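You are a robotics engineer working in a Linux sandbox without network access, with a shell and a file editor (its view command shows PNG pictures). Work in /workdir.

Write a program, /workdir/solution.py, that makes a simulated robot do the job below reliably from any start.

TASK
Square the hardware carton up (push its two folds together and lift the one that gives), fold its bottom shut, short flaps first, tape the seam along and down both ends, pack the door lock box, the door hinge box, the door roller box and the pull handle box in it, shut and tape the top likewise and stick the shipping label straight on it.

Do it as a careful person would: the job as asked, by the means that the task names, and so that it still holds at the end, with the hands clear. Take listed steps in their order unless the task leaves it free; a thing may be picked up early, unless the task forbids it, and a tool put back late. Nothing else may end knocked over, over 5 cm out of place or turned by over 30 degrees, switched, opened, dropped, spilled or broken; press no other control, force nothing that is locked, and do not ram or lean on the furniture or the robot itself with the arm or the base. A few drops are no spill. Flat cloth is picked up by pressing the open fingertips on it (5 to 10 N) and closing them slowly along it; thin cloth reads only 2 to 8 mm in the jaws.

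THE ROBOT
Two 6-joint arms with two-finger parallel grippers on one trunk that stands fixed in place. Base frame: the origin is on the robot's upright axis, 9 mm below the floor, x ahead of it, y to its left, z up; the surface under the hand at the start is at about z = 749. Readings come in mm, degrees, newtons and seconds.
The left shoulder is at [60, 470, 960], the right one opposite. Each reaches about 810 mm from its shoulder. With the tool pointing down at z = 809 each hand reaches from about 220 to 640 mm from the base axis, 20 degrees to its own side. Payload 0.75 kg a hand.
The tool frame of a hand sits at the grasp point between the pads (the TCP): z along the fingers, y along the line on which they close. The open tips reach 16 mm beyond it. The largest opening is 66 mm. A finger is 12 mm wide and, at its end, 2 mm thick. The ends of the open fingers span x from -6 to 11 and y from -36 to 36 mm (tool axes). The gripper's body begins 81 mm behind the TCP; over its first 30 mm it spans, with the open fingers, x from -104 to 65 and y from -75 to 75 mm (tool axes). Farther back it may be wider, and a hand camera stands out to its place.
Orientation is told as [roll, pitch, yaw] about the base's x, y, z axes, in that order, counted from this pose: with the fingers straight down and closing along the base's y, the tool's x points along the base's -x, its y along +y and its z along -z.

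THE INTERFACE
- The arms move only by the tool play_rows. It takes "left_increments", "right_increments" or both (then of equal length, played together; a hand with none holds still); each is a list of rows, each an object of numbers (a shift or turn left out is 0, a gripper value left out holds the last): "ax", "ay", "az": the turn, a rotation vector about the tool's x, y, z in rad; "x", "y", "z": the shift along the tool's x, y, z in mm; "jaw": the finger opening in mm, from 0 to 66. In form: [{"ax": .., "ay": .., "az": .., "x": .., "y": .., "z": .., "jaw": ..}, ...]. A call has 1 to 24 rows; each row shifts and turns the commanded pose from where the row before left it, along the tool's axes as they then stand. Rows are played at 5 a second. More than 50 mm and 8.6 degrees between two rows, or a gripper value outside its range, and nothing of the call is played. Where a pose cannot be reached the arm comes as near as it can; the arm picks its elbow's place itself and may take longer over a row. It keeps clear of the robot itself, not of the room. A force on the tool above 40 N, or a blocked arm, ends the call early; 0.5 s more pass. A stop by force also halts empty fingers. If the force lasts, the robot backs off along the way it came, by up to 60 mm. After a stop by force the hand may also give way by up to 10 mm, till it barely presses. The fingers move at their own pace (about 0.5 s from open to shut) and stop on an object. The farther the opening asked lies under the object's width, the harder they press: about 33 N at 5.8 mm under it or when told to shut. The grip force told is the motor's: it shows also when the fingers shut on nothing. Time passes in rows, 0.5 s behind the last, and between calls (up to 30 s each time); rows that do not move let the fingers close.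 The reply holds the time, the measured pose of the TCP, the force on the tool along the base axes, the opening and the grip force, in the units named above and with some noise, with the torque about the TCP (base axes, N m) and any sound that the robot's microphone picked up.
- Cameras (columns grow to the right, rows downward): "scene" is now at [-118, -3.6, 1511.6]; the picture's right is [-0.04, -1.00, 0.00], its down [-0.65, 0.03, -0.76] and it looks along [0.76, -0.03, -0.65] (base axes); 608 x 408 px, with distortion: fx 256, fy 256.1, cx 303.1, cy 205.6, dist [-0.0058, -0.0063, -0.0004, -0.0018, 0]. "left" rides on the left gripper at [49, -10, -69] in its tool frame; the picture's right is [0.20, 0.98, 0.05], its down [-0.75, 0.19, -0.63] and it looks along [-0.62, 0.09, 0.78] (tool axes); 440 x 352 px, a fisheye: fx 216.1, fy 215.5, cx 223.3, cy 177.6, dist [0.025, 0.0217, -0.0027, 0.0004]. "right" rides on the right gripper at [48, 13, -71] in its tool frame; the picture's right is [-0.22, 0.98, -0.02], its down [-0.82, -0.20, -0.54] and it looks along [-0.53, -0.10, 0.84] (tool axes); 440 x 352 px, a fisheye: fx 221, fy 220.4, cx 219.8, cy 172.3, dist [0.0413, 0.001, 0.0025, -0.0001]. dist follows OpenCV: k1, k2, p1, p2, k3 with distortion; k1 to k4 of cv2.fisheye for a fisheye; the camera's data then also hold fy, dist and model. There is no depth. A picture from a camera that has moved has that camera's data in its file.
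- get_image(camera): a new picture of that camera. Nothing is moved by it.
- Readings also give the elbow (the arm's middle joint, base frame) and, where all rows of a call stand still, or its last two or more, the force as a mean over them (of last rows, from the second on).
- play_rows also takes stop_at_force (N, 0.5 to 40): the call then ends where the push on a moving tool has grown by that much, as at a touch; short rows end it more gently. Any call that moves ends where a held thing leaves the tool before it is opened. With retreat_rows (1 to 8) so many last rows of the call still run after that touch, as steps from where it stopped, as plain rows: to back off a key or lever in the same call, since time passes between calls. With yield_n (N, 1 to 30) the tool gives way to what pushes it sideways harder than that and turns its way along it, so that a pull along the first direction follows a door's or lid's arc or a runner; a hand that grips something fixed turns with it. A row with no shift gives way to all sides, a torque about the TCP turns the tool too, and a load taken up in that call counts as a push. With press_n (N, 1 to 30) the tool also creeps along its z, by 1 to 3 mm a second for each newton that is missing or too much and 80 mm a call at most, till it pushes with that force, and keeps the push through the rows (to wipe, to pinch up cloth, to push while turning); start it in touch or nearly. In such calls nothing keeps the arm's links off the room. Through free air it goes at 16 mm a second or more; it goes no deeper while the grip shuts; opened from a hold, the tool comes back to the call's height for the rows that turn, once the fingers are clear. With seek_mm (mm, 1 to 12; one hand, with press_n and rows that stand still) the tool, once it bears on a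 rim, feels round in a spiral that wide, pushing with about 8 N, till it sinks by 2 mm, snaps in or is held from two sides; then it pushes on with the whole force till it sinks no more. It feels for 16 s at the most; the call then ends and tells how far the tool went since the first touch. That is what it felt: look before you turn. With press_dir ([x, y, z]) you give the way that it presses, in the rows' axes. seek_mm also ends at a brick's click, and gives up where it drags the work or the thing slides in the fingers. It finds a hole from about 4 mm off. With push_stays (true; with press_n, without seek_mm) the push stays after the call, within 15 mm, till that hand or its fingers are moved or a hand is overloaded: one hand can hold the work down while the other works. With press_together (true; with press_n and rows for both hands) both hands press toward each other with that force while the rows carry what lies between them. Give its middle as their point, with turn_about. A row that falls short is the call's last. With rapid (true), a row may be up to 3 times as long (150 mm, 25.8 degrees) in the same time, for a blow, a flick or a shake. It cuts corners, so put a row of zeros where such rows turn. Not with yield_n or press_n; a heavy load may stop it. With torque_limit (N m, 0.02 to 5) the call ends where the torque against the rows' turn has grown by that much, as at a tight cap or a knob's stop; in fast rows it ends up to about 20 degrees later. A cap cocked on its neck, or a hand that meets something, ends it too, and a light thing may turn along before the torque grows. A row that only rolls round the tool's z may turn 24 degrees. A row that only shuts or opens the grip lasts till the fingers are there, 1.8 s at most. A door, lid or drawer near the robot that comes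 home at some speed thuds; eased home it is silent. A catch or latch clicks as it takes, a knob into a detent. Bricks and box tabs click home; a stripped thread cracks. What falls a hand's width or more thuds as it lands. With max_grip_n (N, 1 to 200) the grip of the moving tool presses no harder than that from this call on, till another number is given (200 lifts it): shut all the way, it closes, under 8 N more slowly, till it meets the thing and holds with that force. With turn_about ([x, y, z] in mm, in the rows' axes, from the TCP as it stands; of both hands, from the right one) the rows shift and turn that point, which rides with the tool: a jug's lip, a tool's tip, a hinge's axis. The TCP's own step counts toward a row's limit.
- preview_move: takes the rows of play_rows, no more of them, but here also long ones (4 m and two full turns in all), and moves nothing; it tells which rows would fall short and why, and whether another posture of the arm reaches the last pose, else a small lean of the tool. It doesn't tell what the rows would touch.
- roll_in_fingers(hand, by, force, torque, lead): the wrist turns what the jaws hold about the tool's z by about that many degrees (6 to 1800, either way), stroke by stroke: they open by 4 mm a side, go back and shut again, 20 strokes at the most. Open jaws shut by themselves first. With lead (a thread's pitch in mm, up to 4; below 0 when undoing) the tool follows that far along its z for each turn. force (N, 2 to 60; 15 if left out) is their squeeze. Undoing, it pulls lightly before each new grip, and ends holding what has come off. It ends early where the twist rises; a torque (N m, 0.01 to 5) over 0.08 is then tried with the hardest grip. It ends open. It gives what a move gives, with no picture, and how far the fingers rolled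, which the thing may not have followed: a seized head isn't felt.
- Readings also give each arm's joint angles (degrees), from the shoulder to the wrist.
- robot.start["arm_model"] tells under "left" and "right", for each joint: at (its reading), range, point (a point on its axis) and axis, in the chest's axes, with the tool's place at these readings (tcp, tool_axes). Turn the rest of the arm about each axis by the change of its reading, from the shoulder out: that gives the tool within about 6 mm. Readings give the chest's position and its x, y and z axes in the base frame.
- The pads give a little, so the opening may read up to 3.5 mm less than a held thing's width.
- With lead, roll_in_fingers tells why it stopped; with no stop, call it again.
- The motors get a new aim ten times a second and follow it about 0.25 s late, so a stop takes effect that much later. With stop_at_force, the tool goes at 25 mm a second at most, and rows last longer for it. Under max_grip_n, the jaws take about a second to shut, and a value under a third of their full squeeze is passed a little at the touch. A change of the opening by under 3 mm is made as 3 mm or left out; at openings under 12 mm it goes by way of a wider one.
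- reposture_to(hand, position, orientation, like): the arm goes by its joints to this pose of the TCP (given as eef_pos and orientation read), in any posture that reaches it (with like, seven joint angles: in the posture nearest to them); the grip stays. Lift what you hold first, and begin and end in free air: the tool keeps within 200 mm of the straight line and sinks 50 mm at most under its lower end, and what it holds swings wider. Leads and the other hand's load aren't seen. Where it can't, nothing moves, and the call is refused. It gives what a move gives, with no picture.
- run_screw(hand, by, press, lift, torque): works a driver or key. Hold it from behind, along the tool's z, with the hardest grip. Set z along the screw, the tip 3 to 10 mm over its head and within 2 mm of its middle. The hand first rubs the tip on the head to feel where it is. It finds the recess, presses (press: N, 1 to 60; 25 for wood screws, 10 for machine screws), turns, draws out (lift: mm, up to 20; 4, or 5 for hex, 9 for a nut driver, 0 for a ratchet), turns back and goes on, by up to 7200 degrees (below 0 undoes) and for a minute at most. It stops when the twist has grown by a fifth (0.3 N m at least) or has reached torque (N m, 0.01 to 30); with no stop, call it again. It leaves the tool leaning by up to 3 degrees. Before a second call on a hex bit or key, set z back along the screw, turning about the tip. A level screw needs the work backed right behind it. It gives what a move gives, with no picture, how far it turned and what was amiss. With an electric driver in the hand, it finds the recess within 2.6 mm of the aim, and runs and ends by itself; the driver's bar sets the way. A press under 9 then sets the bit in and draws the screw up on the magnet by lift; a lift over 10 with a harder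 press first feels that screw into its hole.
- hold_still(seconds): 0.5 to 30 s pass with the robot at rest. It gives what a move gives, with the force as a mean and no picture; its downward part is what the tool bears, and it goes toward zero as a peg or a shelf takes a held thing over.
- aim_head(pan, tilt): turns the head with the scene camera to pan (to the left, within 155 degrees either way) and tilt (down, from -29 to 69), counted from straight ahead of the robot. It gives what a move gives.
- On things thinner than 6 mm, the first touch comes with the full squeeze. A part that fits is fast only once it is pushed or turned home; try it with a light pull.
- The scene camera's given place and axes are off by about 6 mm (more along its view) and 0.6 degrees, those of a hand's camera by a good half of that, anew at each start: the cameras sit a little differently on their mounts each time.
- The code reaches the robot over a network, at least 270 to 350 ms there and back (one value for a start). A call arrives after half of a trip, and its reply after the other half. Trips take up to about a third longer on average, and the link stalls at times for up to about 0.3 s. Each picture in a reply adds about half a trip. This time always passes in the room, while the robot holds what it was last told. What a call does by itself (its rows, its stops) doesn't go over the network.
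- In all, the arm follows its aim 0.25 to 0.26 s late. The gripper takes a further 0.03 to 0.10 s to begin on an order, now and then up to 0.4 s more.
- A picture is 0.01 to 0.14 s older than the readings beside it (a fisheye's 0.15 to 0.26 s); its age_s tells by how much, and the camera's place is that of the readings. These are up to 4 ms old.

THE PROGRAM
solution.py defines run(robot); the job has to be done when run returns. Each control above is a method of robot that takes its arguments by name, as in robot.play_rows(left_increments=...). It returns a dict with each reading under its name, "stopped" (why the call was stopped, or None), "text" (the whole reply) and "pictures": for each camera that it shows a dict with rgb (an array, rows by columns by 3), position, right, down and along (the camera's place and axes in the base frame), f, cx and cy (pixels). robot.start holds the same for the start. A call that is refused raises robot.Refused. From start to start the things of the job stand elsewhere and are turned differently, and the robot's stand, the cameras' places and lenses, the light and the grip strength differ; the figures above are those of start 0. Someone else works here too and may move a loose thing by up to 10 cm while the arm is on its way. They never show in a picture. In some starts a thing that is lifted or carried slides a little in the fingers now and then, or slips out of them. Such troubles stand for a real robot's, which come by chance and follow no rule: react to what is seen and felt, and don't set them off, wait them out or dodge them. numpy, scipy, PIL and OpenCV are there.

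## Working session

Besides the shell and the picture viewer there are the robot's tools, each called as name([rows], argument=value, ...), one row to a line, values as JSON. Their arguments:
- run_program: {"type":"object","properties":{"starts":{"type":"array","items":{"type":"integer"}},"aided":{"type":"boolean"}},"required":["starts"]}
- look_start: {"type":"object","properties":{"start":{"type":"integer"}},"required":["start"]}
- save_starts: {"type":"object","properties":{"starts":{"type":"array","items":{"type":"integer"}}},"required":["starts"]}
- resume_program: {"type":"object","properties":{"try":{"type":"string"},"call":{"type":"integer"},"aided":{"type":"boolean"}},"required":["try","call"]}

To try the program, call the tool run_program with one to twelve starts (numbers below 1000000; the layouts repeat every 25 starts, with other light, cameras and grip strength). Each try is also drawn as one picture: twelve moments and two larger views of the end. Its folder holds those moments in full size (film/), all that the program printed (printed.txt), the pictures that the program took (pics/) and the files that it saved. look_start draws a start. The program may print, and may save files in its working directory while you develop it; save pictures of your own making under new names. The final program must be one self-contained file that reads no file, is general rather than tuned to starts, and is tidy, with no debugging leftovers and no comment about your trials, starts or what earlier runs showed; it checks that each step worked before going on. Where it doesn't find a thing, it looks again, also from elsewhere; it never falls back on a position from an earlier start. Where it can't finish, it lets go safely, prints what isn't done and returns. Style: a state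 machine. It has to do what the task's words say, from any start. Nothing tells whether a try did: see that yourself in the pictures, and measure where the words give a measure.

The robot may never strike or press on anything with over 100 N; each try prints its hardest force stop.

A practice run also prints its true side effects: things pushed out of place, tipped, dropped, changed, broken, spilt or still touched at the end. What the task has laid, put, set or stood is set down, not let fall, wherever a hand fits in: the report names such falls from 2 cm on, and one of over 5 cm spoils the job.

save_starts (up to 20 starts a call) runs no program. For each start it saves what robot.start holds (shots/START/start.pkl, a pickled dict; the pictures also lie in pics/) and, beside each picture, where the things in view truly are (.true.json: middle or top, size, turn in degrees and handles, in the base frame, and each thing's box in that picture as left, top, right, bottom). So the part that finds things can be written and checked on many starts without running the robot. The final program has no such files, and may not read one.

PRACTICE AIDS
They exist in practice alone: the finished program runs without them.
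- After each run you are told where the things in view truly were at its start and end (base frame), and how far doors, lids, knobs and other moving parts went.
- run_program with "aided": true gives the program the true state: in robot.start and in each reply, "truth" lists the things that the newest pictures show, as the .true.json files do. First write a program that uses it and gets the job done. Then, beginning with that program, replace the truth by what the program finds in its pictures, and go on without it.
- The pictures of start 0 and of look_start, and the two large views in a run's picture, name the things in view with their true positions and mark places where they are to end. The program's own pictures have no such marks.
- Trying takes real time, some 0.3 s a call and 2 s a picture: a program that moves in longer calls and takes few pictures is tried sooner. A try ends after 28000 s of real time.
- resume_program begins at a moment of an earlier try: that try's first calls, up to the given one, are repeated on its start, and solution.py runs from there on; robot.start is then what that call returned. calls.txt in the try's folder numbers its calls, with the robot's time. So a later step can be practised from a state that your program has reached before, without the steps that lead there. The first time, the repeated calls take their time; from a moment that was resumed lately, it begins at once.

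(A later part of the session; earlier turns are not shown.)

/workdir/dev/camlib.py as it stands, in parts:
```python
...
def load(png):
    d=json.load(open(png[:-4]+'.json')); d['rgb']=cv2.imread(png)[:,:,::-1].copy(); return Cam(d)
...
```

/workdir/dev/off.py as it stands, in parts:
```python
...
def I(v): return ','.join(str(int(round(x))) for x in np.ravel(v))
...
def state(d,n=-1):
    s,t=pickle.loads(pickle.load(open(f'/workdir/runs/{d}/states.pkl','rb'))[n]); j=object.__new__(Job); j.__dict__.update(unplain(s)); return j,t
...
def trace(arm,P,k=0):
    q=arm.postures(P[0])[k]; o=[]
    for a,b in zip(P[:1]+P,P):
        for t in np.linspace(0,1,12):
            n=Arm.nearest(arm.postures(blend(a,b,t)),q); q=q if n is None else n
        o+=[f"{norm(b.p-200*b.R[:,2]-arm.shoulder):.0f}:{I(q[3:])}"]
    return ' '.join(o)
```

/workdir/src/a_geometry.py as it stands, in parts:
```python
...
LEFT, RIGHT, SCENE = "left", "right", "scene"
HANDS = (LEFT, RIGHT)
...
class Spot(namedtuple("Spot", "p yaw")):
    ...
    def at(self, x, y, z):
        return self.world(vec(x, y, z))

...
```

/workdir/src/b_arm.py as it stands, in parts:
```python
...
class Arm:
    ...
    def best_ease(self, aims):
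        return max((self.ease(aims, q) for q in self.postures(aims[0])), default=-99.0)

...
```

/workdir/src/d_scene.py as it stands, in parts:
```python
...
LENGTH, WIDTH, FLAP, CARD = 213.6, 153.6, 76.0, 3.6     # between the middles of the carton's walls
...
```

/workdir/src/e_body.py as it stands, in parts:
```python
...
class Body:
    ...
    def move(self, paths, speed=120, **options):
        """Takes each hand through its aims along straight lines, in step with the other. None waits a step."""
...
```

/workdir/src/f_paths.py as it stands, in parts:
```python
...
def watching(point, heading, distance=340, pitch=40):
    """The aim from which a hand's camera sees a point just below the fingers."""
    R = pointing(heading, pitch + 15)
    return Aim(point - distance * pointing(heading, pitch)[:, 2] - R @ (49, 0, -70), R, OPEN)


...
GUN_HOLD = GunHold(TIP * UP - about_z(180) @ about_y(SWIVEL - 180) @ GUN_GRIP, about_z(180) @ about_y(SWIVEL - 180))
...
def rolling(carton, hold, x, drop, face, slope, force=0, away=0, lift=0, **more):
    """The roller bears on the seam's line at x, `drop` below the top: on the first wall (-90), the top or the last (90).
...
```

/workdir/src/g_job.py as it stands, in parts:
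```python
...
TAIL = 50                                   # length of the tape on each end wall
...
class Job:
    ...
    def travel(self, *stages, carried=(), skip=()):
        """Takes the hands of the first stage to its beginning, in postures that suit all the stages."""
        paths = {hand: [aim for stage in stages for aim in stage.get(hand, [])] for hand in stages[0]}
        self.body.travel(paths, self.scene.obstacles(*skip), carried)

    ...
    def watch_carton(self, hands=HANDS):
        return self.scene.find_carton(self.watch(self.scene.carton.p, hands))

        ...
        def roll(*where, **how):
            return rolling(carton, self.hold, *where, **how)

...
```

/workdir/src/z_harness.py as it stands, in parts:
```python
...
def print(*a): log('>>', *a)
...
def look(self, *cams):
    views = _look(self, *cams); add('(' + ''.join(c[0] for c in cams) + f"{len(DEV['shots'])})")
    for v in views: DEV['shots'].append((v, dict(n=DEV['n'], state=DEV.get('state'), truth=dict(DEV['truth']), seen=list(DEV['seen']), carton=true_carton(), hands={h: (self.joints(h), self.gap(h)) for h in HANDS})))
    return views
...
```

```bash
cd /workdir && cat src/b_arm.py src/e_body.py
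```

```text
# -------------------------------------------------------------------------------------------------------- arms

ELBOW = vec(59.55, 0, 300)
FOREARM, WRIST_TO_TCP, TIP = 300.0, 199.75, 16.0
JOINT_LOW = vec(-175, -104, 24, -175, -105, -175)
JOINT_HIGH = vec(175, 70, 170, 175, 126, 175)
STIFFNESS = np.radians([43, 265, 227, 78, 37, 10.4])    # N m per degree
SAG = vec(0, 0.1, 0.11, 0.45, 0.22, 0)                  # degrees per N m of the arm's own weight
LAG = vec(0.24, 0.58, 0.5, 0.18, 0.15, 0.32)            # degrees by which friction holds a joint back
OPEN = 66


class Setback(Exception):
    """A step did not go as planned."""


def hand_points(pose, jaw=OPEN):
    """Points on the outside of the fingers, the gripper's rail, its cameras and the wrist."""
    fingers = [(x * wide, y * (jaw / 2 + thick), z) for x in (-1, 1) for y in (-1, 1)
               for wide, thick, z in ((6, 2, 16), (14, 15, -20), (24, 29, -55))]
    rail = itertools.product((-20, 20), (-75, -38, 0, 38, 75), (-81, -103))
    housing = itertools.product((-104, -65), (-22, 22), (-102, -140))
    rest = [(65, -22, -80), (65, 22, -80), (30, 0, -140), (30, 0, -200), (-30, 0, -200), (0, 35, -200), (0, -35, -200)]
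    return pose[0] + np.array([*fingers, *rail, *housing, *rest]) @ pose[1].T


def tip_at(point, R, jaw=0, force=None, **more):
    """The aim that puts the middle of the fingertips at a point."""
    return Aim(point - TIP * R[:, 2], R, jaw, force, **more)


def pad_at(point, R, facing, jaw, force=None, **more):
    """The aim that puts the tip of the pad which looks along `facing` at a point."""
    return tip_at(point + np.sign(R[:, 1] @ facing) * jaw / 2 * R[:, 1], R, jaw, force, **more)


class Arm:
    """One arm: its kinematics, the errors of its joint readings, and what it was last told."""

    def __init__(self, name):
        self.name = name
        self.side = 1 if name == LEFT else -1
        self.shoulder = vec(60, 470 * self.side, 960)
        self.signs = vec(-self.side, 1, 1, -self.side, 1, -self.side)
        self.offsets, self.shift = np.zeros(6), np.zeros(3)
        self.load = None                # weight of the held thing and its centre in the tool frame
        self.jaw = OPEN
        self.q = self.sent = self.wrench = self.trend = None

    def links(self, q):
        waist = about_z(q[0])
        upper = waist @ about_y(q[1])
        fore = upper @ about_y(q[2])
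        rolled = fore @ about_z(q[3])
        bent = rolled @ about_y(q[4])
        elbow = self.shoulder + upper @ ELBOW
        return waist, upper, fore, rolled, bent, bent @ about_z(q[5]), elbow, elbow + FOREARM * fore[:, 2]

    def forward(self, q):
        *_, tool, _, wrist = self.links(q)
        return wrist + WRIST_TO_TCP * tool[:, 2], tool

    def inverse(self, p, R):
        wrist = p - WRIST_TO_TCP * R[:, 2] - self.shoulder
        upper, crook = norm(ELBOW), atan2(ELBOW[0], ELBOW[2])
        cos_bend = (wrist @ wrist - upper ** 2 - FOREARM ** 2) / (2 * upper * FOREARM)
        if abs(cos_bend) > 0.998:
            return []
        bend = math.degrees(math.acos(cos_bend))
        lean = atan2(norm(wrist[:2]), wrist[2]) - atan2(FOREARM * sin(bend), upper + FOREARM * cos_bend)
        arm = vec(heading_of(wrist), lean - crook, bend + crook)
        M = (about_z(arm[0]) @ about_y(lean + bend)).T @ R
        roll, pitch, twist = heading_of(M[:, 2]), atan2(norm(M[:2, 2]), M[2, 2]), atan2(M[2, 1], -M[2, 0])
        return [wrap(vec(*arm, roll, pitch, twist)), wrap(vec(*arm, roll + 180, -pitch, twist + 180))]

    @staticmethod
    def nearest(postures, near):
        return min((near + wrap(q - near) for q in postures), key=lambda q: abs(q - near).sum(), default=None)

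    def set_offsets(self, offsets):
        """The readings are trimmed so that the joints' errors leave the tool in place at the arm's home pose."""
        home = self.shoulder + (340, 0, -60)
        self.offsets = offsets
        self.shift = home - self.forward(self.inverse(home, TOOL_DOWN)[0] + offsets)[0]

    def pose(self, q):
        """Where the tool truly is at these joint readings."""
        p, R = self.forward(q + self.offsets)
        return Aim(p + self.shift, R)

    def postures(self, pose):
        return [q - self.offsets for q in self.inverse(pose[0] - self.shift, pose[1])]

    def ease(self, aims, q):
        """The least distance, in degrees, from joint limits and from a straight wrist along a path begun at q."""
        least = math.inf
        for a, b in zip([aims[0], *aims], aims):
            count = 1 + int(max(norm(a.p - b.p) / 50, norm(a.R - b.R) / 0.3))
            for i in range(count):
                q = self.nearest(self.postures(b if i + 1 == count else blend(a, b, (i + 1) / count)), q)
                if q is None:
                    return -99.0
                least = min(least, (q - JOINT_LOW).min(), (JOINT_HIGH - q).min(), abs(q[4]) - 6)
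        return least

    def best_ease(self, aims):
        return max((self.ease(aims, q) for q in self.postures(aims[0])), default=-99.0)

    def line(self, q, aim, count):
        """So many postures that take the tool straight from q to the aim."""
        start, way = self.pose(q), [q]
        for i in range(count):
            way.append(self.nearest(self.postures(blend(start, aim, (i + 1) / count)), way[-1]))
            if way[-1] is None:
                raise Setback(f"the {self.name} hand cannot reach {np.round(aim.p)}")
        return way[1:]

    def rows_needed(self, q, aim, speed):
        start = self.pose(q)
        return math.ceil(max(aim.rows, 5 * norm(aim.p - start.p) / (aim.speed or speed), norm(to_rotvec(start.R.T @ aim.R)) / 7.2,
                             4 * abs(np.diff([q, *self.line(q, aim, 4)], axis=0)).max() / 12) - 0.01)

    def statics(self, q):
        """The tool's Jacobian (per m and radian), and the torques of the arm's own weight."""
        waist, upper, fore, rolled, bent, tool, elbow, wrist = self.links(q)
        axes = np.array([UP, waist[:, 1], waist[:, 1], fore[:, 2], rolled[:, 1], tool[:, 2]])
        pivots = np.array([self.shoulder, self.shoulder, elbow, wrist, wrist, wrist])
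        masses = ((0.799, self.shoulder + upper @ (20.7, 0, 226.5)), (0.793, elbow + fore @ (0, 0, 105.7)),
                  (0.322, elbow + rolled @ (0, 6.8, 251.3)), (0.415, wrist + bent @ (-10.6, 0, 46.7)),
                  (0.846, wrist + tool @ (-18.2, 0, 110)))
        torques = np.zeros(6)
        for joints, (mass, centre) in enumerate(masses, 2):
            lever = (centre - pivots[:joints]) / 1000
            torques[:joints] += 9.81 * mass * (axes[:joints, 1] * lever[:, 0] - axes[:joints, 0] * lever[:, 1])
        return np.r_[np.cross(axes, (wrist + WRIST_TO_TCP * tool[:, 2] - pivots) / 1000).T, axes.T], torques

    def row_to(self, q, wrench, jaw):
        """The next row. It aims beyond q by as much as the soft joints give to weight, friction and the wrench."""
        self.trend = np.clip(self.trend + (q - self.q) * 4, -1, 1)
        self.q, self.wrench = q, wrench
        if self.load:
            weight, centre = self.load
            wrench = wrench + weight * np.r_[UP, np.cross(self.pose(q).R @ centre / 1000, UP)]
        jacobian, torques = self.statics(q + self.offsets)
        p, R = self.forward(q - SAG * torques + LAG * self.trend + jacobian.T @ wrench / STIFFNESS)
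        sent_p, sent_R = self.sent
        shift, turn = sent_R.T @ (p - sent_p), to_rotvec(sent_R.T @ R)
        shift, turn = shift / max(1, norm(shift) / 49.5), turn / max(1, norm(turn) / 8.5)
        self.sent = sent_p + sent_R @ shift, sent_R @ from_rotvec(turn)
        row = dict(zip(("x", "y", "z", "ax", "ay", "az"), np.r_[shift, np.radians(turn)].tolist()))
        if jaw is not None:
            self.jaw = row["jaw"] = float(jaw)
        return row


# ------------------------------------------------------------------------------------------------------ motion

class Body:
    """The robot's arms and cameras, in true coordinates."""

    def __init__(self, robot):
        self.robot = robot
        self.readings = dict(robot.start)
        self.heard = ""
        self.arms = {hand: Arm(hand) for hand in HANDS}
        self.mounts = {camera: np.zeros(6) for camera in (*HANDS, SCENE)}
        for hand in HANDS:
            self.restart(hand)

    def call(self, control, **arguments):
        try:
            reply = getattr(self.robot, control)(**arguments)
        except self.robot.Refused as refusal:
            raise Setback(f"{control} was refused: {refusal}") from refusal
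        self.readings.update(reply)
        self.heard += " ".join(line for line in reply["text"].splitlines() if "heard" in line)
        return reply

    def joints(self, hand):
        arm = self.arms[hand]
        coarse = np.delete(self.readings[f"{hand}_joint angles"], 2) * arm.signs
        R = Rotation.from_euler("xyz", self.readings[f"{hand}_orientation"], degrees=True).as_matrix() @ TOOL_DOWN
        fine = arm.nearest(arm.inverse(vec(*self.readings[f"{hand}_eef_pos"]), R), coarse)
        return coarse if fine is None else fine

    def restart(self, hand):
        """After a stop the robot commands the pose that it measures."""
        arm = self.arms[hand]
        arm.q = self.joints(hand)
        arm.sent, arm.wrench, arm.trend = arm.forward(arm.q), np.zeros(6), np.zeros(6)

    def anchor(self, hand):
        """Rows are relative. In free air, this makes the robot's command equal to the one reckoned here."""
        arm = self.arms[hand]
        orientation = Rotation.from_matrix(arm.sent[1] @ TOOL_DOWN).as_euler("xyz", degrees=True)
        self.call("reposture_to", hand=hand, position=arm.sent[0].tolist(), orientation=orientation.tolist(),
                  like=np.insert(arm.q * arm.signs, 2, 0).tolist())

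    def pose(self, hand):
        return self.arms[hand].pose(self.joints(hand))

    def aim(self, hand):
        return self.arms[hand].pose(self.arms[hand].q)

    def tip(self, hand):
        pose = self.pose(hand)
        return pose.p + TIP * pose.R[:, 2]

    def gap(self, hand):
        return self.readings[f"{hand}_finger_gap"]

    def wait(self, seconds):
        self.call("hold_still", seconds=seconds)

    def look(self, *cameras):
        views = []
        for camera in cameras:
            picture = self.call("get_image", camera=camera)["pictures"][camera]
            rides_on = (self.arms[camera], self.joints(camera)) if camera in HANDS else ()
            views.append(View(camera, picture, *rides_on))
            views[-1].place(self.mounts[camera])
        return views

    def play(self, tracks, **options):
        """Plays one list of (joints, wrench, opening) a hand, a row each."""
        count = max(map(len, tracks.values()))
        tracks = {hand: track + track[-1:] * (count - len(track)) for hand, track in tracks.items()}
        for first in range(0, count, 24):
            rows = {f"{hand}_increments": [self.arms[hand].row_to(*step) for step in track[first:first + 24]]
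                    for hand, track in tracks.items()}
            stopped = self.call("play_rows", **rows, **options)["stopped"]
            if stopped:
                for hand in tracks:
                    self.restart(hand)
                raise Setback(stopped)

    def move(self, paths, speed=120, **options):
        """Takes each hand through its aims along straight lines, in step with the other. None waits a step."""
        tracks = {hand: [(self.arms[hand].q, self.arms[hand].wrench, None)] for hand in paths}
        for aims in itertools.zip_longest(*paths.values()):
            legs = {hand: aim for hand, aim in zip(paths, aims) if aim}
            count = max(self.arms[hand].rows_needed(tracks[hand][-1][0], aim, speed) for hand, aim in legs.items())
            for hand, track in tracks.items():
                if hand not in legs:
                    track += track[-1:] * count
                    continue
                (q, wrench, _), aim = track[-1], legs[hand]
                goal = np.zeros(6) if aim.force is None else np.r_[aim.force, 0, 0, 0][:6]
                track += zip(self.arms[hand].line(q, aim, count), np.linspace(wrench, goal, count + 1)[1:], [aim.jaw] * count)
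        self.play({hand: track[1:] for hand, track in tracks.items()}, **options)

    def between(self, hand, postures):
        """Postures a row apart that lead, joint by joint, from the present one through these."""
        arm, way = self.arms[hand], []
        for a, b in zip([arm.q, *postures], postures):
            poses = [arm.forward(q) for q in np.linspace(a, b, 7)]
            pace = max(max(norm(u[0] - v[0]) / 40, norm(to_rotvec(u[1].T @ v[1])) / 7.6) for u, v in zip(poses, poses[1:]))
            way += list(np.linspace(a, b, math.ceil(max(6 * pace, abs(b - a).max() / 12, 0.5)) + 1)[1:])
        return way

    def swing(self, ways, jaws=None):
        self.play({hand: [(q, np.zeros(6), (jaws or {}).get(hand)) for q in way] for hand, way in ways.items()})

    def route(self, hand, aims, blocks, carried):
        """A clear way to the first aim, ending in the posture that suits the aims after it."""
        arm, other = self.arms[hand], self.arms[HANDS[hand == LEFT]]
        goal = max(arm.postures(aims[0]), default=None, key=lambda q: min(arm.ease(aims, q), 9) - abs(q - arm.q).max() / 90)
        if goal is None or arm.ease(aims, goal) < -12:
            raise Setback(f"the {hand} hand cannot work at {np.round(aims[0].p)}")
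        other_hand = hand_points(other.pose(other.q), other.jaw)

        def room(q):
            pose = arm.pose(q)
            points = np.vstack([hand_points(pose, max(arm.jaw, aims[0].jaw or 0)), *(pose.p + pose.R @ c for c in carried)])
            return min(clearance(points, blocks), cdist(points, other_hand).min() - 20)

        def raised(q, lift, back):
            pose = arm.pose(q)
            return arm.nearest(arm.postures(pose.shifted(lift * UP - back * level(q[0]))), q)

        needed = min(20, room(arm.q) - 3, room(goal) - 3)
        best_room, best_way = -math.inf, None
        for lift, back in ((0, 0), (50, 10), (100, 30), (60, 100), (170, 60), (150, 150), (250, 120)):
            stops = [raised(q, lift + max(0, arm.pose(r).p[2] - arm.pose(q).p[2]) / 2, back) if lift else None
                     for q, r in ((arm.q, goal), (goal, arm.q))]
            way = self.between(hand, [np.clip(q, JOINT_LOW, JOINT_HIGH) for q in stops if q is not None] + [goal])
            least = min(map(room, way))
            if least > best_room:
                best_room, best_way = least, way
            if least >= needed:
                break
        if best_room < min(0, needed - 10):
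            raise Setback(f"the {hand} hand has no clear way to {np.round(aims[0].p)}")
        return best_way

    def travel(self, paths, blocks, carried=()):
        """Takes each hand through free air to the beginning of its path. `carried` are points in the tool frame."""
        paths = {hand: [aim for aim in aims if aim] for hand, aims in paths.items()}
        self.swing({hand: self.route(hand, aims, blocks, carried) for hand, aims in paths.items()},
                   {hand: aims[0].jaw for hand, aims in paths.items()})
```

```bash
cd /workdir && cat src/c_camera.py src/z_harness.py; cat dev/truth.py; cat mk; cat dev/off.py
```

```text
# ----------------------------------------------------------------------------------------------------- cameras

class View:
    """A picture, with the lens and the place of its camera."""

    def __init__(self, camera, picture, arm=None, q=None):
        self.camera, self.arm, self.q = camera, arm, q
        self.rgb = np.ascontiguousarray(picture["rgb"], np.uint8)
        self.focal = vec(picture["f"], picture.get("fy", picture["f"]))
        self.centre = vec(picture["cx"], picture["cy"])
        self.lens = vec(*picture.get("dist", [0] * 5))
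        self.fisheye = picture.get("model") == "fisheye"
        u, _, vt = np.linalg.svd(np.array([picture["right"], picture["down"], picture["along"]], float).T)
        self.p, self.R = self.mount = vec(*picture["position"]), u @ vt
        if arm:
            p, R = arm.forward(q)
            self.mount = R.T @ (self.p - p), R.T @ self.R

    def place(self, error):
        """Puts the camera where it truly is, given the error of its mount (a shift and a turn in its own axes)."""
        p, R = self.mount
        if self.arm:
            tool = self.arm.pose(self.q)
            p, R = tool.p + tool.R @ p, tool.R @ R
        self.p, self.R = p + R @ error[:3], R @ from_rotvec(error[3:])

    def project(self, points):
        seen = (points - self.p) @ self.R
        across, depth = seen[..., :2], seen[..., 2:]
        if self.fisheye:
            radius = np.linalg.norm(across, axis=-1, keepdims=True) + 1e-9
            angle = np.minimum(np.arctan2(radius, depth), 1.7)
            flat = across / radius * angle * np.polyval([*self.lens[3::-1], 1], angle ** 2)
        else:
            k1, k2, p1, p2, k3 = self.lens
            flat = np.clip(across / np.maximum(depth, 1), -1.5, 1.5)
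            r2 = (flat ** 2).sum(-1, keepdims=True)
            flat = flat * (np.polyval([k3, k2, k1, 1], r2) + 2 * (flat @ (p2, p1))[..., None]) + r2 * (p2, p1)
        return flat * self.focal + self.centre

    def rays(self, pixels):
        """Unit rays through these pixels, in the camera's own axes."""
        matrix = np.r_[np.c_[np.diag(self.focal), self.centre], [[0, 0, 1]]]
        undistort = cv2.fisheye.undistortPoints if self.fisheye else cv2.undistortPoints
        flat = undistort(np.asarray(pixels, float).reshape(-1, 1, 2), matrix, self.lens)[:, 0]
        rays = np.c_[flat, np.ones(len(flat))]
        return rays / np.linalg.norm(rays, axis=1, keepdims=True)


def match_features(views):
    """Points that two pictures have in common: the numbers of both views, and the ray in each."""
    sift = cv2.SIFT_create(1800, contrastThreshold=0.015)
    features = []
    for view in views:
        points, looks = sift.detectAndCompute(cv2.cvtColor(view.rgb, cv2.COLOR_RGB2GRAY), None)
        pixels = np.array([point.pt for point in points]) - 0.25
        features.append((pixels, view.rays(pixels), np.sqrt(looks / looks.sum(1, keepdims=True))))
    matches = []
    for i, j in itertools.combinations(range(len(views)), 2):
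        (pixels_i, rays_i, looks_i), (pixels_j, rays_j, looks_j) = features[i], features[j]
        unlike = 1 - looks_i @ looks_j.T
        partner = unlike.argmin(1)
        best, second = np.partition(unlike, 1, axis=1)[:, :2].T
        good = (unlike.argmin(0)[partner] == np.arange(len(partner))) & (best < 0.55 * second)
        if views[i].camera == views[j].camera:
            good &= np.linalg.norm(pixels_i - pixels_j[partner], axis=1) > 4
        if good.sum() >= 6:
            matches.append(np.c_[np.tile((i, j), (good.sum(), 1)), rays_i[good], rays_j[partner[good]]])
    matches = np.vstack(matches)
    return matches[:, 0].astype(int), matches[:, 1].astype(int), matches[:, 2:5], matches[:, 5:]


def calibrate(views, arms, mounts):
    """Sets the joint offsets and mount errors at which rays to the same point meet. Returns how many pairs do."""
    first, second, first_rays, second_rays = match_features(views)

    def misses(errors):
        errors = errors.reshape(5, 6)
        for hand, offsets in zip(HANDS, errors):
            arms[hand].set_offsets(offsets)
        mounts.update(zip((*HANDS, SCENE), errors[2:]))
        for view in views:
            view.place(mounts[view.camera])
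        p, R = np.array([view.p for view in views]), np.array([view.R for view in views])
        a, b = np.einsum("nij,nj->ni", R[first], first_rays), np.einsum("nij,nj->ni", R[second], second_rays)
        plane_a, plane_b = np.cross(p[first] - p[second], a), np.cross(p[first] - p[second], b)
        return 220 * (plane_a * b).sum(1) / np.sqrt((plane_a ** 2 + plane_b ** 2).sum(1) + 1)

    usual = vec(*[1, 0.5, 0.5, 3, 3, 3] * 2, *[3.5, 3.5, 4, 0.35, 0.35, 0.35] * 2, 6, 6, 10, 0.6, 0.6, 0.6)
    errors = np.zeros(len(usual))
    for pixels in (20, 14, 10, 7, 5, 3, 2, 1.4, 1, 0.7, 0.5, 0.5, 0.5, 0.5):
        miss = misses(errors)
        slopes = np.array([(misses(errors + 0.01 * step) - miss) / 0.01 for step in np.eye(len(usual))])
        weighted = slopes / (pixels + miss ** 2 / pixels) ** 2
        errors = errors - np.linalg.solve(weighted @ slopes.T + np.diag(usual ** -2), weighted @ miss + errors / usual ** 2)
    return int((abs(misses(errors)) < 0.7).sum())



# ===================================================================== practice harness (not in the final program)
import pickle, time, traceback, builtins
np.set_printoptions(precision=1, suppress=True, linewidth=200)
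LOG = open('log.txt', 'w'); DEV = dict(n=0, truth={}, seen=[], shots=[], states={})
def log(*a): builtins.print('\n', *a, file=LOG, flush=True, end='')
def add(*a): builtins.print(' ', *a, file=LOG, flush=True, end='')
def print(*a): log('>>', *a)
def I(v): return ','.join(str(int(round(x))) for x in np.ravel(v))
def note(reply):
    if 'truth' in reply:
        DEV['seen'] = []
        for t in reply['truth']:
            k = t['name'].replace('hardware carton ', ''); DEV['truth'][k] = t; DEV['seen'].append(k)
def true_carton():
    T = {k: DEV['truth'][k] for k in DEV['seen']}; a = DEV.get('wall', 90)
    for k in ('left wall', 'right wall'): a = T[k]['now'] if k in T else a
    if 'back wall' in T: a = 180 - T['back wall']['now']
    DEV['wall'] = a; s = vec(cos(a), 0, sin(a)) * 76.8; o = -s; A = []; B = []
    mid = {'front': o, 'back': s, 'left': vec(-106.8, 0, 0), 'right': vec(106.8, 0, 0)}
    for k, t in T.items():
        w = k.split()
        if k == 'hardware carton': A += [o]; B += [t['centre']]
        elif w[-1] == 'wall': A += [mid[w[0]]]; B += [t['centre']]
        elif w[-1] == 'flap': A += [mid[w[0]] + vec(0, (1 if w[1] == 'top' else -1) * (47 if w[0] in ('left', 'right') else 50.5), 0)]; B += [t['pivot']]
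    A = np.array(A); B = np.array(B, float)
    if len(A) < 3 or np.linalg.svd(A - A.mean(0))[1][1] < 40:
        t = T.get('hardware carton')
        if not t or 'inside' not in T: return None
        X = level(t['yaw']); N = level(t['yaw'] + 90); N = N * np.sign(N @ (vec(*T['inside']['top']) - t['centre'])) * sin(t['tilt']) + UP * cos(t['tilt'])
        R = np.c_[X, np.cross(N, X), N]
        return vec(*t['centre']) - R @ o, R, a
    R = Rotation.align_vectors(B - B.mean(0), A - A.mean(0))[0].as_matrix()
    return B.mean(0) - R @ A.mean(0), R, a
def clog():
    t = true_carton()
    if t is None: return
    DEV['carton'] = t
    c, R, a = t; o = f"C {I(c)} y{atan2(R[1, 0], R[0, 0]):.0f} w{a:.0f}" + ("" if abs(R[2]).max() > .9995 else f" up{I(R[2] * 57)}")
    for k, t in sorted(DEV['truth'].items(), key=lambda kv: kv[0].split()[::-1]):
        if k.endswith('flap') and k in DEV['seen'] and abs(t['now']) > 1.5: o += f" {''.join(w[0] for w in k.split()[:2])}={t['now'] + .01:.0f}"
    if o != DEV.get('last'): add(o)
    DEV['last'] = o
def true_gun(body):
    t = DEV['truth']['red tape gun']; c = vec(*t['centre']); v = vec(*t['handles'][0]) - c
    R = Rotation.align_vectors([v, -body.pose(RIGHT).R[:, 1]], [vec(-93.3, -17.3, 0), vec(0, 1, 0)], weights=[np.inf, 1])[0].as_matrix()
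    return c - R @ GUN_MIDDLE, R
def glog(body):
    r, G = true_gun(body); t = body.pose(RIGHT); H = t.R.T @ G; c = DEV['job'].scene.carton
    add(f"G{I(t.R.T @ (r - t.p))} a{atan2(H[0, 0], H[2, 0]):.0f}" + (f" R{I(Spot(DEV['carton'][0], c.yaw).local(r))}" if c and norm(r - c.p) < 300 else f" z{r[2]:.0f}"))
_call, _look, _step = Body.call, Body.look, Job.step
def call(self, control, **kw):
    DEV['n'] += 1; old = dict(DEV['truth']); reply = _call(self, control, **kw); note(reply)
    if control == 'play_rows':
        o = f"#{DEV['n']}"
        for h in HANDS:
            if h + '_increments' in kw:
                e = self.pose(h).p - self.aim(h).p; dq = abs(self.joints(h) - self.arms[h].q).max(); f = vec(*reply[h + '_ft_force'])
                o += f" |{h[0]} {I(self.tip(h))}" + (f" e{I(e)}" if norm(e) > 3 else '') + (f" dq{dq:.0f}" if dq > 8 else '') + (f" f{I(f)}" if norm(f) > 12 else '') + (f" g{self.gap(h):.1f}" if abs(self.gap(h) - self.arms[h].jaw) > 1.5 else '')
        log(o)
    if reply.get('stopped'): add('STOP', reply['stopped'][:110])
    for l in reply['text'].split('\n'):
        if l and control != 'get_image' and not any(k in l[:25] for k in ('eef_pos', 'orientation', 'ft_', 'mean force', 'finger_gap', 'grip_force', 'joint angles', 'elbow', 'joints allow', 'chest ', 'head pan', 'time_s', 'stops so far', 'stopped in')): add('<<' + l[:150] + '>>')
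    if control != 'get_image' or kw['camera'] == SCENE: clog()
    for k in DEV['seen']:
        t = DEV['truth'][k]
        if k == 'red tape gun' and 15 < self.gap(RIGHT) < 28 and control == 'play_rows': glog(self)
        elif (k.endswith('box') or k in ('label feeder', 'red tape gun', 'shipping label')) and k in old and norm(vec(*t['centre']) - old[k]['centre']) > 3: add(f"[{k.split()[-2]} {I(t['centre'])} y{t['yaw']:.0f} t{t['tilt']:.0f}]")
    return reply
def look(self, *cams):
    views = _look(self, *cams); add('(' + ''.join(c[0] for c in cams) + f"{len(DEV['shots'])})")
    for v in views: DEV['shots'].append((v, dict(n=DEV['n'], state=DEV.get('state'), truth=dict(DEV['truth']), seen=list(DEV['seen']), carton=true_carton(), hands={h: (self.joints(h), self.gap(h)) for h in HANDS})))
    return views
def plain(o):
    if isinstance(o, tuple) and hasattr(o, '_fields'): return ('@nt', type(o).__name__, [plain(v) for v in o])
    if isinstance(o, (list, tuple, set)): return type(o)(plain(v) for v in o)
    if isinstance(o, dict): return {k: plain(v) for k, v in o.items() if k not in ('robot', 'readings')}
    if type(o).__name__ in globals() and hasattr(o, '__dict__') and not isinstance(o, Rotation): return ('@ob', type(o).__name__, plain(o.__dict__))
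    return o
def unplain(o):
    if isinstance(o, tuple) and o and isinstance(o[0], str) and o[0] == '@nt': return globals()[o[1]](*unplain(o[2]))
    if isinstance(o, tuple) and o and isinstance(o[0], str) and o[0] == '@ob': x = object.__new__(globals()[o[1]]); x.__dict__.update(unplain(o[2])); return x
    if isinstance(o, (list, tuple, set)): return type(o)(unplain(v) for v in o)
    if isinstance(o, dict): return {k: unplain(v) for k, v in o.items()}
    return o
class Enough(BaseException): pass
def step(self):
    DEV['state'] = self.state; DEV['states'][DEV['n']] = pickle.dumps((plain(self.__dict__), DEV['truth']))
    log(f"== {self.state} @{DEV['n']} t={self.body.readings['time_s']:.0f}")
    DEV['count'] = DEV.get('count', 0) + 1
    if self.state in UNTIL and DEV['count'] > 1: raise Enough
    _step(self)
Body.call, Body.look, Job.step = call, look, step
def run(robot):
    note(robot.start); job = DEV['job'] = Job(robot)
    if RESUME:
        DEV['n'] = RESUME[0]; d, tr = pickle.loads(RESUME[1]); job.__dict__.update(unplain(d)); DEV['truth'] = {**tr, **DEV['truth']}
        job.body.robot, job.body.readings = robot, dict(robot.start); job.state = STATE or job.state; job.scene.__dict__ = {**Scene().__dict__, **job.scene.__dict__}
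    try: (extra if 'extra' in globals() else Job.run)(job)
    except Enough: pass
    except Exception: log(' / '.join(l.strip()[-110:] for l in traceback.format_exc().split('\n') if 'File' in l or l[:1].strip())[-200:][::1].replace('File "solution.py", line ', ''))
    finally:
        log(f"== end t={job.body.readings['time_s']:.0f} cpu={time.process_time():.0f}")
        for v, d in DEV['shots']: v.place(job.body.mounts[v.camera])
        pickle.dump([({k: plain(x) for k, x in v.__dict__.items() if k in ('camera', 'arm', 'q', 'rgb', 'focal', 'centre', 'lens', 'fisheye', 'p', 'R', 'mount')}, d) for v, d in DEV['shots']], open('shots.pkl', 'wb'))
        DEV['states'][-1] = pickle.dumps((plain(job.__dict__), DEV['truth'])); pickle.dump(DEV['states'], open('states.pkl', 'wb'))
        if AWAY: robot.aim_head(pan=150, tilt=-20)

def _T(k): return DEV['truth'][k]
def _blk(k):
    t = _T(k); return Block(Spot(vec(*t['centre'][:2], t['foot_top_z'][0]), t['yaw']), *t['size'])
def _survey(self, views):
    self.bench = _T('door lock box')['foot_top_z'][0]; self.leaflet = _blk('leaflet')
    for k in BOXES: self.find_box(k, views)
    self.find_flat(views); self.find_gun(views); self.find_label(views)
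def _box(self, k, views): self.boxes[k] = _blk(k); return self.boxes[k]
def _flat(self, views):
    c, R, a = true_carton() or (add('STALE'), DEV['carton'])[1]; self.flat = self.on_bench(Spot(c, heading_of(R[:, 0]))); return self.flat
def _gun(self, views):
    t = _T('red tape gun'); self.gun = Spot(Spot(vec(*t['centre']), t['yaw']).world(-GUN_MIDDLE), t['yaw']); return self.gun
def _label(self, views):
    t = _T('shipping label'); self.label = Spot(vec(*t['centre']), t['yaw'] + 90); return self.label
def _tube(self, views):
    c, R, a = true_carton() or (add('STALE'), DEV['carton'])[1]; self.tube = self.on_bench(Spot(c, heading_of(R[:, 0]))); self.corner = a; return self.tube
def _carton(self, views, *a, **k):
    c, R, a = true_carton() or (add('STALE'), DEV['carton'])[1]; self.carton = Spot(c, wrap(heading_of(R[:, 0]) + 90, 180) - 90); self.skew = wrap(heading_of(R[:, 0] * cos(a) + R[:, 2] * sin(a)) - self.carton.yaw - 90, 180); return self.carton
Scene.survey, Scene.find_box, Scene.find_flat, Scene.find_gun, Scene.find_label, Scene.find_tube, Scene.find_carton = _survey, _box, _flat, _gun, _label, _tube, _carton
def _hold(self, views, t, hold):
    r, G = true_gun(DEV['job'].body); return GunHold(t.R.T @ (r - t.p), t.R.T @ G)
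Scene.find_hold = _hold
#!/usr/bin/env python3
"""mk [final] [until=a,b] [resume=RUN_startN:call] [extra=file] [away]"""
import sys,glob,pickle,py_compile
o=dict((a.split('=')+[1])[:2] for a in sys.argv[1:])
s=''.join(open(f).read() for f in sorted(glob.glob('/workdir/src/[a-y]_*.py')))
if 'final' not in o:
    r=None
    if 'resume' in o:
        d,n=o['resume'].split(':'); r=(int(n),pickle.load(open(f'/workdir/runs/{d}/states.pkl','rb'))[int(n)])
    s+=open('/workdir/src/z_harness.py').read()+f"UNTIL={o.get('until','').split(',')!r}\nAWAY={'away' in o}\nSTATE={o.get('state')!r}\nRESUME={r!r}\n"
    for f in o.get('extra','').split(','):
        if f: s+=open(f'/workdir/dev/{f}.py').read()
open('/workdir/solution.py','w').write(s); py_compile.compile('/workdir/solution.py',doraise=True)
"""offline helpers"""
import glob,pickle,os,sys,time
for f in sorted(glob.glob('/workdir/src/[a-y]_*.py')): exec(compile(open(f).read(),f,'exec'))
np.set_printoptions(precision=1,suppress=True,linewidth=200)
_h=open('/workdir/src/z_harness.py').read(); exec(_h[_h.index('def unplain'):_h.index('class Enough')])
def I(v): return ','.join(str(int(round(x))) for x in np.ravel(v))
def shots(d):
    o=[]
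    for v,m in pickle.load(open(f'/workdir/runs/{d}/shots.pkl','rb')):
        x=object.__new__(View); x.__dict__.update(unplain(v)); x.meta=m; o.append(x)
    return o
def state(d,n=-1):
    s,t=pickle.loads(pickle.load(open(f'/workdir/runs/{d}/states.pkl','rb'))[n]); j=object.__new__(Job); j.__dict__.update(unplain(s)); return j,t
def runs(*pats): return [os.path.basename(d) for p in pats for d in sorted(glob.glob(f'/workdir/runs/{p}*'))]
def sheet(ims,cols,out='a',sc=1):
    H=max(i.shape[0] for i in ims);W=max(i.shape[1] for i in ims); M=np.zeros((-(-len(ims)//cols)*H,cols*W,3),np.uint8)
    for k,i in enumerate(ims): M[k//cols*H:,k%cols*W:][:i.shape[0],:i.shape[1]]=i if i.ndim==3 else i[...,None]
    cv2.imwrite(f'/workdir/v/{out}.png',cv2.resize(M,None,fx=sc,fy=sc,interpolation=cv2.INTER_AREA if sc<1 else cv2.INTER_CUBIC)[:,:,::-1])

def use_truth():
    g=globals(); g['DEV']={}; exec(_h[_h.index('def true_carton'):_h.index('def clog')],g); exec(open('/workdir/dev/truth.py').read(),g)
def fake(j,verbose=True):
    """dry run: no physics; the scene is as expected"""
    b=j.body; b.readings={'time_s':0}; j.scene.__dict__={**Scene().__dict__,**j.scene.__dict__}
    Body.call=lambda s,c,**k:{'stopped':None}; Body.joints=lambda s,h:s.arms[h].q; Body.look=lambda s,*c:[]
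    class Any(float):
        __lt__=__gt__=lambda s,o:(o in(17,28))
        __sub__=lambda s,o:0
    Body.gap=lambda s,h:Any(1)
    for k in ('flat','tube','carton','gun','label'): setattr(Scene,'find_'+k,lambda s,*a,k=k,**kw:getattr(s,k))
    Scene.find_box=lambda s,n,*a,**k:s.boxes[n]; Scene.find_hold=lambda s,v,t,h:h
    j.worst={}
    def play(s,tracks,**o):
        out=''
        for h,t in tracks.items():
            a=s.arms[h]; Q=np.array([a.q]+[x[0] for x in t]); m=np.minimum(Q-JOINT_LOW,JOINT_HIGH-Q).min(0); d=abs(np.diff(Q,axis=0)).max()
            for x in t: a.row_to(*x)
            c=min(clearance(hand_points(a.pose(q),a.jaw),j.scene.fixtures()) for q in Q)
            out+=f' |{h[0]} n{len(t)} m{m.min():.0f}(q{m.argmin()}) d{d:.0f} c{c:.0f}'
            w=j.worst.setdefault(j.state,[99,0,999]); w[:]=min(w[0],round(m.min())),max(w[1],round(d)),min(w[2],round(c))
        if verbose: print(j.state,out)
    Body.play=play
    return j

def dense_hand(a,jaw=None):
    jaw=(a.jaw or 0) if jaw is None else jaw
    def box(x,y,z): return list(itertools.product(*[np.linspace(l,h,int((h-l)/10)+2) for l,h in (x,y,z)]))
    P=box((-20,20),(-75,75),(-103,-81))+box((-104,-20),(-22,22),(-140,-102))+box((20,65),(-22,22),(-103,-65))+box((-30,30),(-32,32),(-235,-103))
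    for z in np.linspace(-81,16,14):
        w=np.interp(z,(-55,-20,16),(24,14,6)); t=np.interp(z,(-55,-20,16),(29,15,2))
        P+=[(x*w,s*(jaw/2+k*t),z) for x in(-1,0,1) for s in(-1,1) for k in(0,.5,1)]
    return a.p+np.array(P)@a.R.T

def ortho(v,spot,z,x0,x1,y0,y1,res=1.0):
    X,Y=np.meshgrid(np.arange(x0,x1,res),np.arange(y1,y0,-res)); P=spot.world(np.stack([X,Y,0*X+z],-1).reshape(-1,3))
    uv=v.project(P).reshape(*X.shape,2).astype(np.float32); return cv2.remap(v.rgb,uv[...,0],uv[...,1],cv2.INTER_CUBIC)

def layouts():
    import json
    L={}
    for d in glob.glob('/workdir/shots/*'):
        for f in glob.glob(d+'/pics/*.true.json'):
            for t in json.load(open(f))['things']: L.setdefault(int(os.path.basename(d))%25,{}).setdefault(t['name'],t)
    return dict(sorted(L.items()))

def arm_gap(A,al,ar,extra=None):
    out=[]
    for h,a in ((LEFT,al),(RIGHT,ar)):
        q=A[h].postures(a)
        if not q: return -99
        *_,e,w=A[h].links(q[0]); out.append((dense_hand(a),np.linspace(e,w,20)))
    (hl,fl),(hr,fr)=out
    if extra is not None: hr=np.vstack([hr,extra])
    return min(cdist(hl,hr).min(),cdist(hl,fr).min()-35,cdist(fl,hr).min()-35,cdist(fl,fr).min()-70)
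def fine_ease(arm,P):
    Q=[Aim(*blend(a,b,t)) for a,b in zip(P,P[1:]) for t in np.linspace(0,1,8)]; return arm.best_ease(Q)
def trace(arm,P,k=0):
    q=arm.postures(P[0])[k]; o=[]
    for a,b in zip(P[:1]+P,P):
        for t in np.linspace(0,1,12):
            n=Arm.nearest(arm.postures(blend(a,b,t)),q); q=q if n is None else n
        o+=[f"{norm(b.p-200*b.R[:,2]-arm.shoulder):.0f}:{I(q[3:])}"]
    return ' '.join(o)
```

```bash
cd /workdir && ./lg 069 | head -50; cat dev/dr.py; cat sv; cat lg; cat ed
```

```text
--- 069_start5

exec(open('/workdir/dev/off.py').read())
r,n=sys.argv[1].split(':'); j=fake(state(r,int(n))[0],len(sys.argv)>3); j.scene.skew=-15
for st in sys.argv[2].split(','):
    j.state=st; getattr(j,st)()
print(j.worst)
#!/usr/bin/env python3
"""sv RUN i,j,k [cols] [scale]  - sheet of shots"""
exec(open('/workdir/dev/off.py').read())
V=shots(runs(sys.argv[1])[0]); a=sys.argv
sheet([V[i].rgb if V[i].camera!=SCENE else V[i].rgb[28:380,84:524] for i in map(int,a[2].split(','))],int(a[3]) if len(a)>3 else 3,sc=float(a[4]) if len(a)>4 else 1)
#!/bin/bash
# lg RUN [from-pattern] [width]
for d in /workdir/runs/$1*; do echo "--- $(basename $d)"; sed -n "/${2:-== plan}/,\$p" $d/log.txt | cut -c1-${3:-170} | tr -s ' '; echo; done
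#!/usr/bin/env python3
"""ed FILE <<< 'old\n=>\nnew\n====\nold...'"""
import sys,glob
f=glob.glob(f'/workdir/src/{sys.argv[1]}_*.py')[0] if len(sys.argv[1])<3 else sys.argv[1]; s=open(f).read()
for blk in sys.stdin.read().rstrip('\n').split('\n====\n'):
    a,b=(blk+'\n').split('\n=>\n'); b=b[:-1]
    if '\n...\n' in a:
        h,t=a.split('\n...\n'); assert s.count(h)==1,(s.count(h),h); i=s.index(h); j=s.index(t,i+len(h))+len(t); s=s[:i]+b+s[j:]
    else:
        assert s.count(a)==1,(s.count(a),a); s=s.replace(a,b)
open(f,'w').write(s)
```

```bash
cd /workdir && ./lg 069 '==' 200; ls runs | tail -8; cat start0/pics/000_scene.true.json 2>/dev/null | python3 -c "
import json,sys
d=json.load(sys.stdin)
for t in d['things']:
    if 'gun' in t['name'] or 'tape' in t['name']: print(t)
"
```

```text
--- 069_start5
 == tape @119 t=254
 #120 |r 483,-62,1161 e0,4,-3 g21.6 C 384,-7,876 y-37 w88 bb=89 fb=90 lb=90 rb=90 ft=3 G146,36,126 a48 R142,8,101 (slr0)
 #124 |r 514,-85,1066 e3,0,2 g21.6 G145,36,128 a48 R144,4,4 (slr3)
 #128 |l 357,-9,930 e-2,-4,3 f-8,8,17 |r 497,-72,1059 e-3,6,-4 f11,2,-5 g22.1 G148,26,128 a48 R120,0,-4
 #129 |r 478,-52,1131 e-11,16,16 g22.1 <<heard: rip, rip>> G149,30,125 a49 R101,12,67
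 #130 |r 470,-45,1141 e-14,19,12 g21.6 G151,34,124 a50 R92,10,77
 #131 |r 464,-44,1134 e3,4,4 f8,9,-1 g21.6 G150,36,123 a50 R102,4,72
 #132 |r 457,-40,1129 e3,2,3 f9,11,3 g21.6 G151,34,124 a50 R96,0,67
 #133 |l 358,-10,930 e-1,-4,3 f-8,4,16 |r 415,-14,1125 e4,-4,1 g21.6 <<heard: rip>> C 384,-7,876 y-37 w88 bb=90 fb=90 lb=90 rb=90 ft=3 G149,34,124 a50 R62,-6,65
 #134 |l 418,38,930 f1,2,16 C 384,-7,876 y-37 w88 bb=90 fb=90 lb=90 rb=90 G150,34,123 a50 R62,-8,65 (slr6)
 #138 |r 269,100,1099 e4,-2,3 f0,-16,-2 g21.6 <<heard: rip, rip, rip, rip>> C 384,-7,876 y-37 w88 bb=90 fb=90 lb=90 G151,32,123 a50 R-59,-5,64
 #139 |r 211,141,1084 e-5,1,-4 f1,-15,-6 g21.6 <<heard: rip>> G149,33,124 a49 R-115,-7,59
 #140 |l 418,37,930 f-1,3,16 |r 212,142,1082 e5,-3,1 g21.8 <<heard: rip>> G150,38,123 a50 R-115,-8,57
 #141 |r 211,145,1080 e5,-2,4 f-8,21,6 g22.1 G150,41,120 a51 R-116,-7,58
 #142 |r 219,141,1040 e13,-6,15 g23.1 <<heard: rip, snap>> C 384,-8,876 y-37 w88 bb=90 fb=90 lb=90 G151,55,113 a52 R-122,-14,7 (slr9)
 #146 |r 232,130,1038 e9,-3,-2 f-5,24,0 g23.1 C 384,-8,876 y-37 w88 bb=90 fb=90 lb=90 ft=3 G150,55,114 a52 R-124,-14,-5
 #147 |r 246,117,1054 e5,-3,3 f-4,19,1 g23.1 G152,55,113 a53 R-128,-15,0
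 #148 |r 264,103,1067 e3,-2,8 f-5,19,4 g23.1 G150,56,115 a52 R-134,-12,6
 #149 |r 284,90,1076 e3,0,13 f-4,15,5 g23.1 G152,58,111 a53 R-139,-11,13
 #150 |r 278,95,1138 e0,3,-6 g22.1 G149,43,125 a49 R-171,-2,75
 #151 |l 426,50,987 C 384,-7,876 y-37 w88 bb=90 fb=90 lb=90 G150,43,123 a50 R-172,-4,76
 == put_gun_back @151 t=306
 #152 |r 505,-452,987 f12,1,-2 g21.6 G143,33,136 a46 z843
 #153 |r 500,-452,950 e1,-2,-2 f14,0,-3 g21.6 G144,35,136 a46 z806
 #154 |r 500,-453,913 e1,-3,1 g21.6 G143,33,136 a46 z771
 #155 |r 429,-417,766 g22.1 G190,32,1 a90 z779
 #156 |r 430,-414,875 (sr12)
 == check_tape @158 t=322
 #159 |l 289,136,1052 |r 287,-147,1052 C 384,-8,876 y-37 w88 bb=90 fb=90 lb=90 rb=90 (slr14)
 == turn_over @162 t=327
 == end t=327 cpu=1

062_start5
063_start5
064_start5
065_start5
066_start5
067_start5
068_start5
069_start5Traceback (most recent call last):
  File "<string>", line 3, in <module>
    d=json.load(sys.stdin)
    return loads(fp.read(),
        cls=cls, object_hook=object_hook,
        parse_float=parse_float, parse_int=parse_int,
        parse_constant=parse_constant, object_pairs_hook=object_pairs_hook, **kw)
    return _default_decoder.decode(s)
           ~~~~~~~~~~~~~~~~~~~~~~~^^^
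    obj, end = self.raw_decode(s, idx=_w(s, 0).end())
               ~~~~~~~~~~~~~~~^^^^^^^^^^^^^^^^^^^^^^^
    raise JSONDecodeError("Expecting value", s, err.value) from None
json.decoder.JSONDecodeError: Expecting value: line 1 column 1 (char 0)
```

```bash
cd /workdir && cat > /tmp/a.py <<'E'
exec(open('/workdir/dev/off.py').read())
j,t=state('069_start5',151); A=j.body.arms; c=j.scene.carton; e=(LENGTH+CARD)/2
j0,_=state('067_start5',119)
print(c, j.hold)
for s in (48,55,60,65,70,75):
    P=[rolling(c,GUN_HOLD,e,d,90,s) for d in (-10,0,50)]
    print(s,trace(A[RIGHT],P),'|',trace(A[RIGHT],P,1), I(P[-1].p), I(P[-1].p-200*P[-1].R[:,2]), round(A[RIGHT].best_ease(P)))
print(t['red tape gun'])
E
python3 /tmp/a.py; ./sv 069 9,10,11,14,15,16
```

```text
Spot(p=array([384. ,  -7. , 876.2]), yaw=-37.29982024937914) GunHold(p=array([145.1,  33.7, 127.9]), R=array([[ 0.7,  0. ,  0.7],
       [ 0. , -1. , -0. ],
       [ 0.7,  0. , -0.7]]))
48 591:-65,79,15 588:-65,78,17 572:-67,74,27 | 591:115,-81,-165 588:115,-79,-163 572:113,-75,-153 190,142,1034 21,78,1120 9
55 599:-70,83,10 596:-70,82,13 583:-72,78,23 | 599:110,-84,-170 596:110,-83,-167 583:108,-79,-157 176,152,1018 -1,94,1091 0Traceback (most recent call last):
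  File "/tmp/a.py", line 7, in <module>
    print(s,trace(A[RIGHT],P),'|',trace(A[RIGHT],P,1), I(P[-1].p), I(P[-1].p-200*P[-1].R[:,2]), round(A[RIGHT].best_ease(P)))
            ~~~~~^^^^^^^^^^^^
  File "<string>", line 78, in trace
IndexError: list index out of range
```

View /workdir/v/a.png

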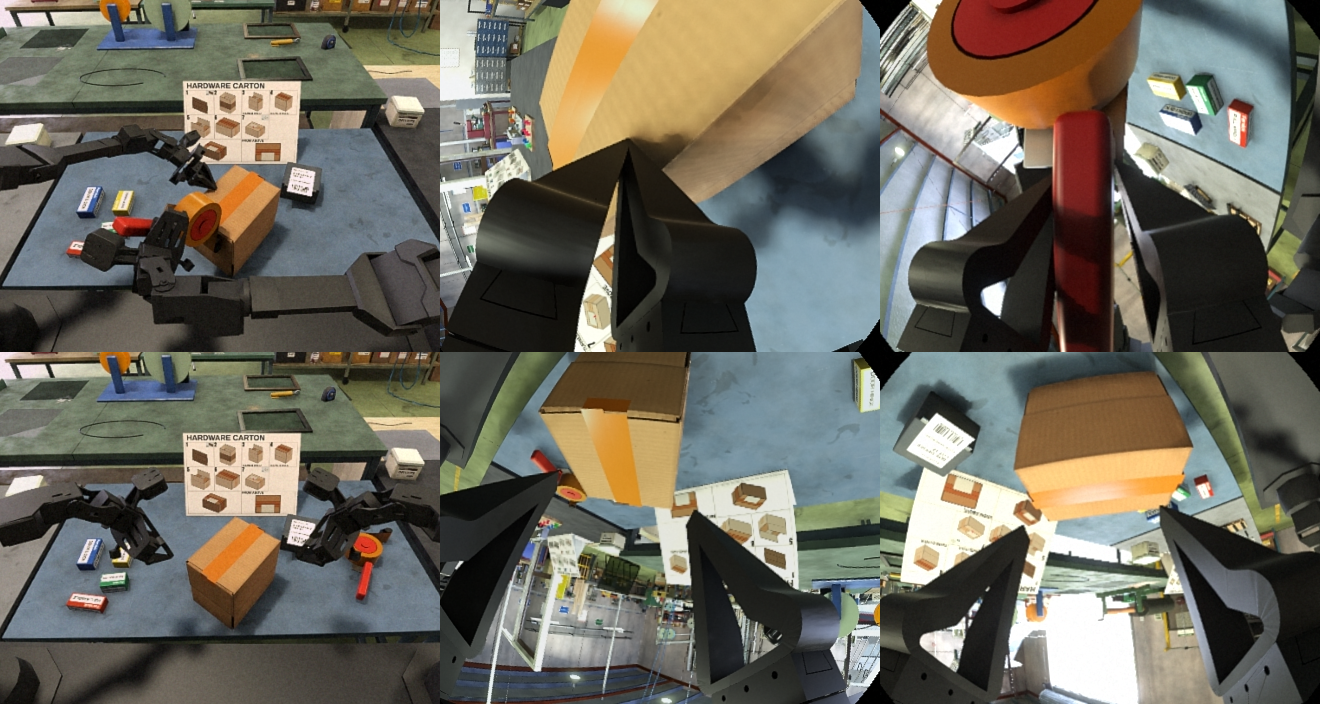

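```bash
cd /workdir && ./ed g <<'E'
                     roll(-edge, TAIL, -90, 6, 4, rows=4), roll(-edge, 0, -90, 10, 4, lift=5),
...
            return first, rest, cut
=>
                     roll(-edge, TAIL, -90, 6, 4, rows=4), roll(-edge, 8, -90, 10, 4, lift=2),
                     roll(-edge, -12, -90, 12, 2, lift=3), roll(6 - edge, -3, 0, 15, lift=2, rows=3),
                     roll(16 - edge, 0, 0, 15, rows=2), roll(22 - edge, 0, 0, 15, 5, rows=2), roll(-55, 0, 0, 20, 7)]
            rest = [roll(edge - 8, 0, 0, 46, 4), roll(edge, 0, 45, 47, away=3, rows=2), roll(edge, 12, 90, 50, away=2, lift=-2),
                    *(roll(edge, drop, 90, 50 + drop / 10, 2.5, lift=-2) for drop in (20, 35, 50, 65, 80))]
            cut = [roll(edge, 80, 90, slope, 2.5) for slope in (50, 44, 38, 30)]
            return first, rest, cut
====
        body.move({RIGHT: rest[3:4]}, 30)
        body.move({RIGHT: rest[4:]}, 30)
=>
        for aim in rest[3:]:
            body.move({RIGHT: [aim]}, 30)
====
roll(edge, TAIL, 90, 16, away=35), 
=>
roll(edge, 70, 90, 30, away=35), 
====
        body.move({RIGHT: first[:2]})
        body.look(SCENE, *HANDS)
=>
        body.move({RIGHT: first[:2]})
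====
        body.look(SCENE, *HANDS)
        body.move({RIGHT: rest[:1]}, 40)
=>
        body.move({RIGHT: rest[:1]}, 40)
====
        self.watch_carton()
        return "stick_label"
=>
        carton = self.scene.carton
        self.travel({LEFT: [watching(carton.at(-100, 0, 30), carton.yaw, 260, 30)], RIGHT: [watching(carton.at(100, 0, 30), carton.yaw + 130, 260, 30)]})
        self.body.look(SCENE, *HANDS)
        return "stick_label"
E
python3 dev/dr.py 067_start5:119 tape,put_gun_back,check_tape && ./mk resume=067_start5:119 extra=truth away until=turn_over
```

```text
{'tape': [11, 8, 103], 'put_gun_back': [8, 9, 83], 'check_tape': [28, 8, 96]}
```

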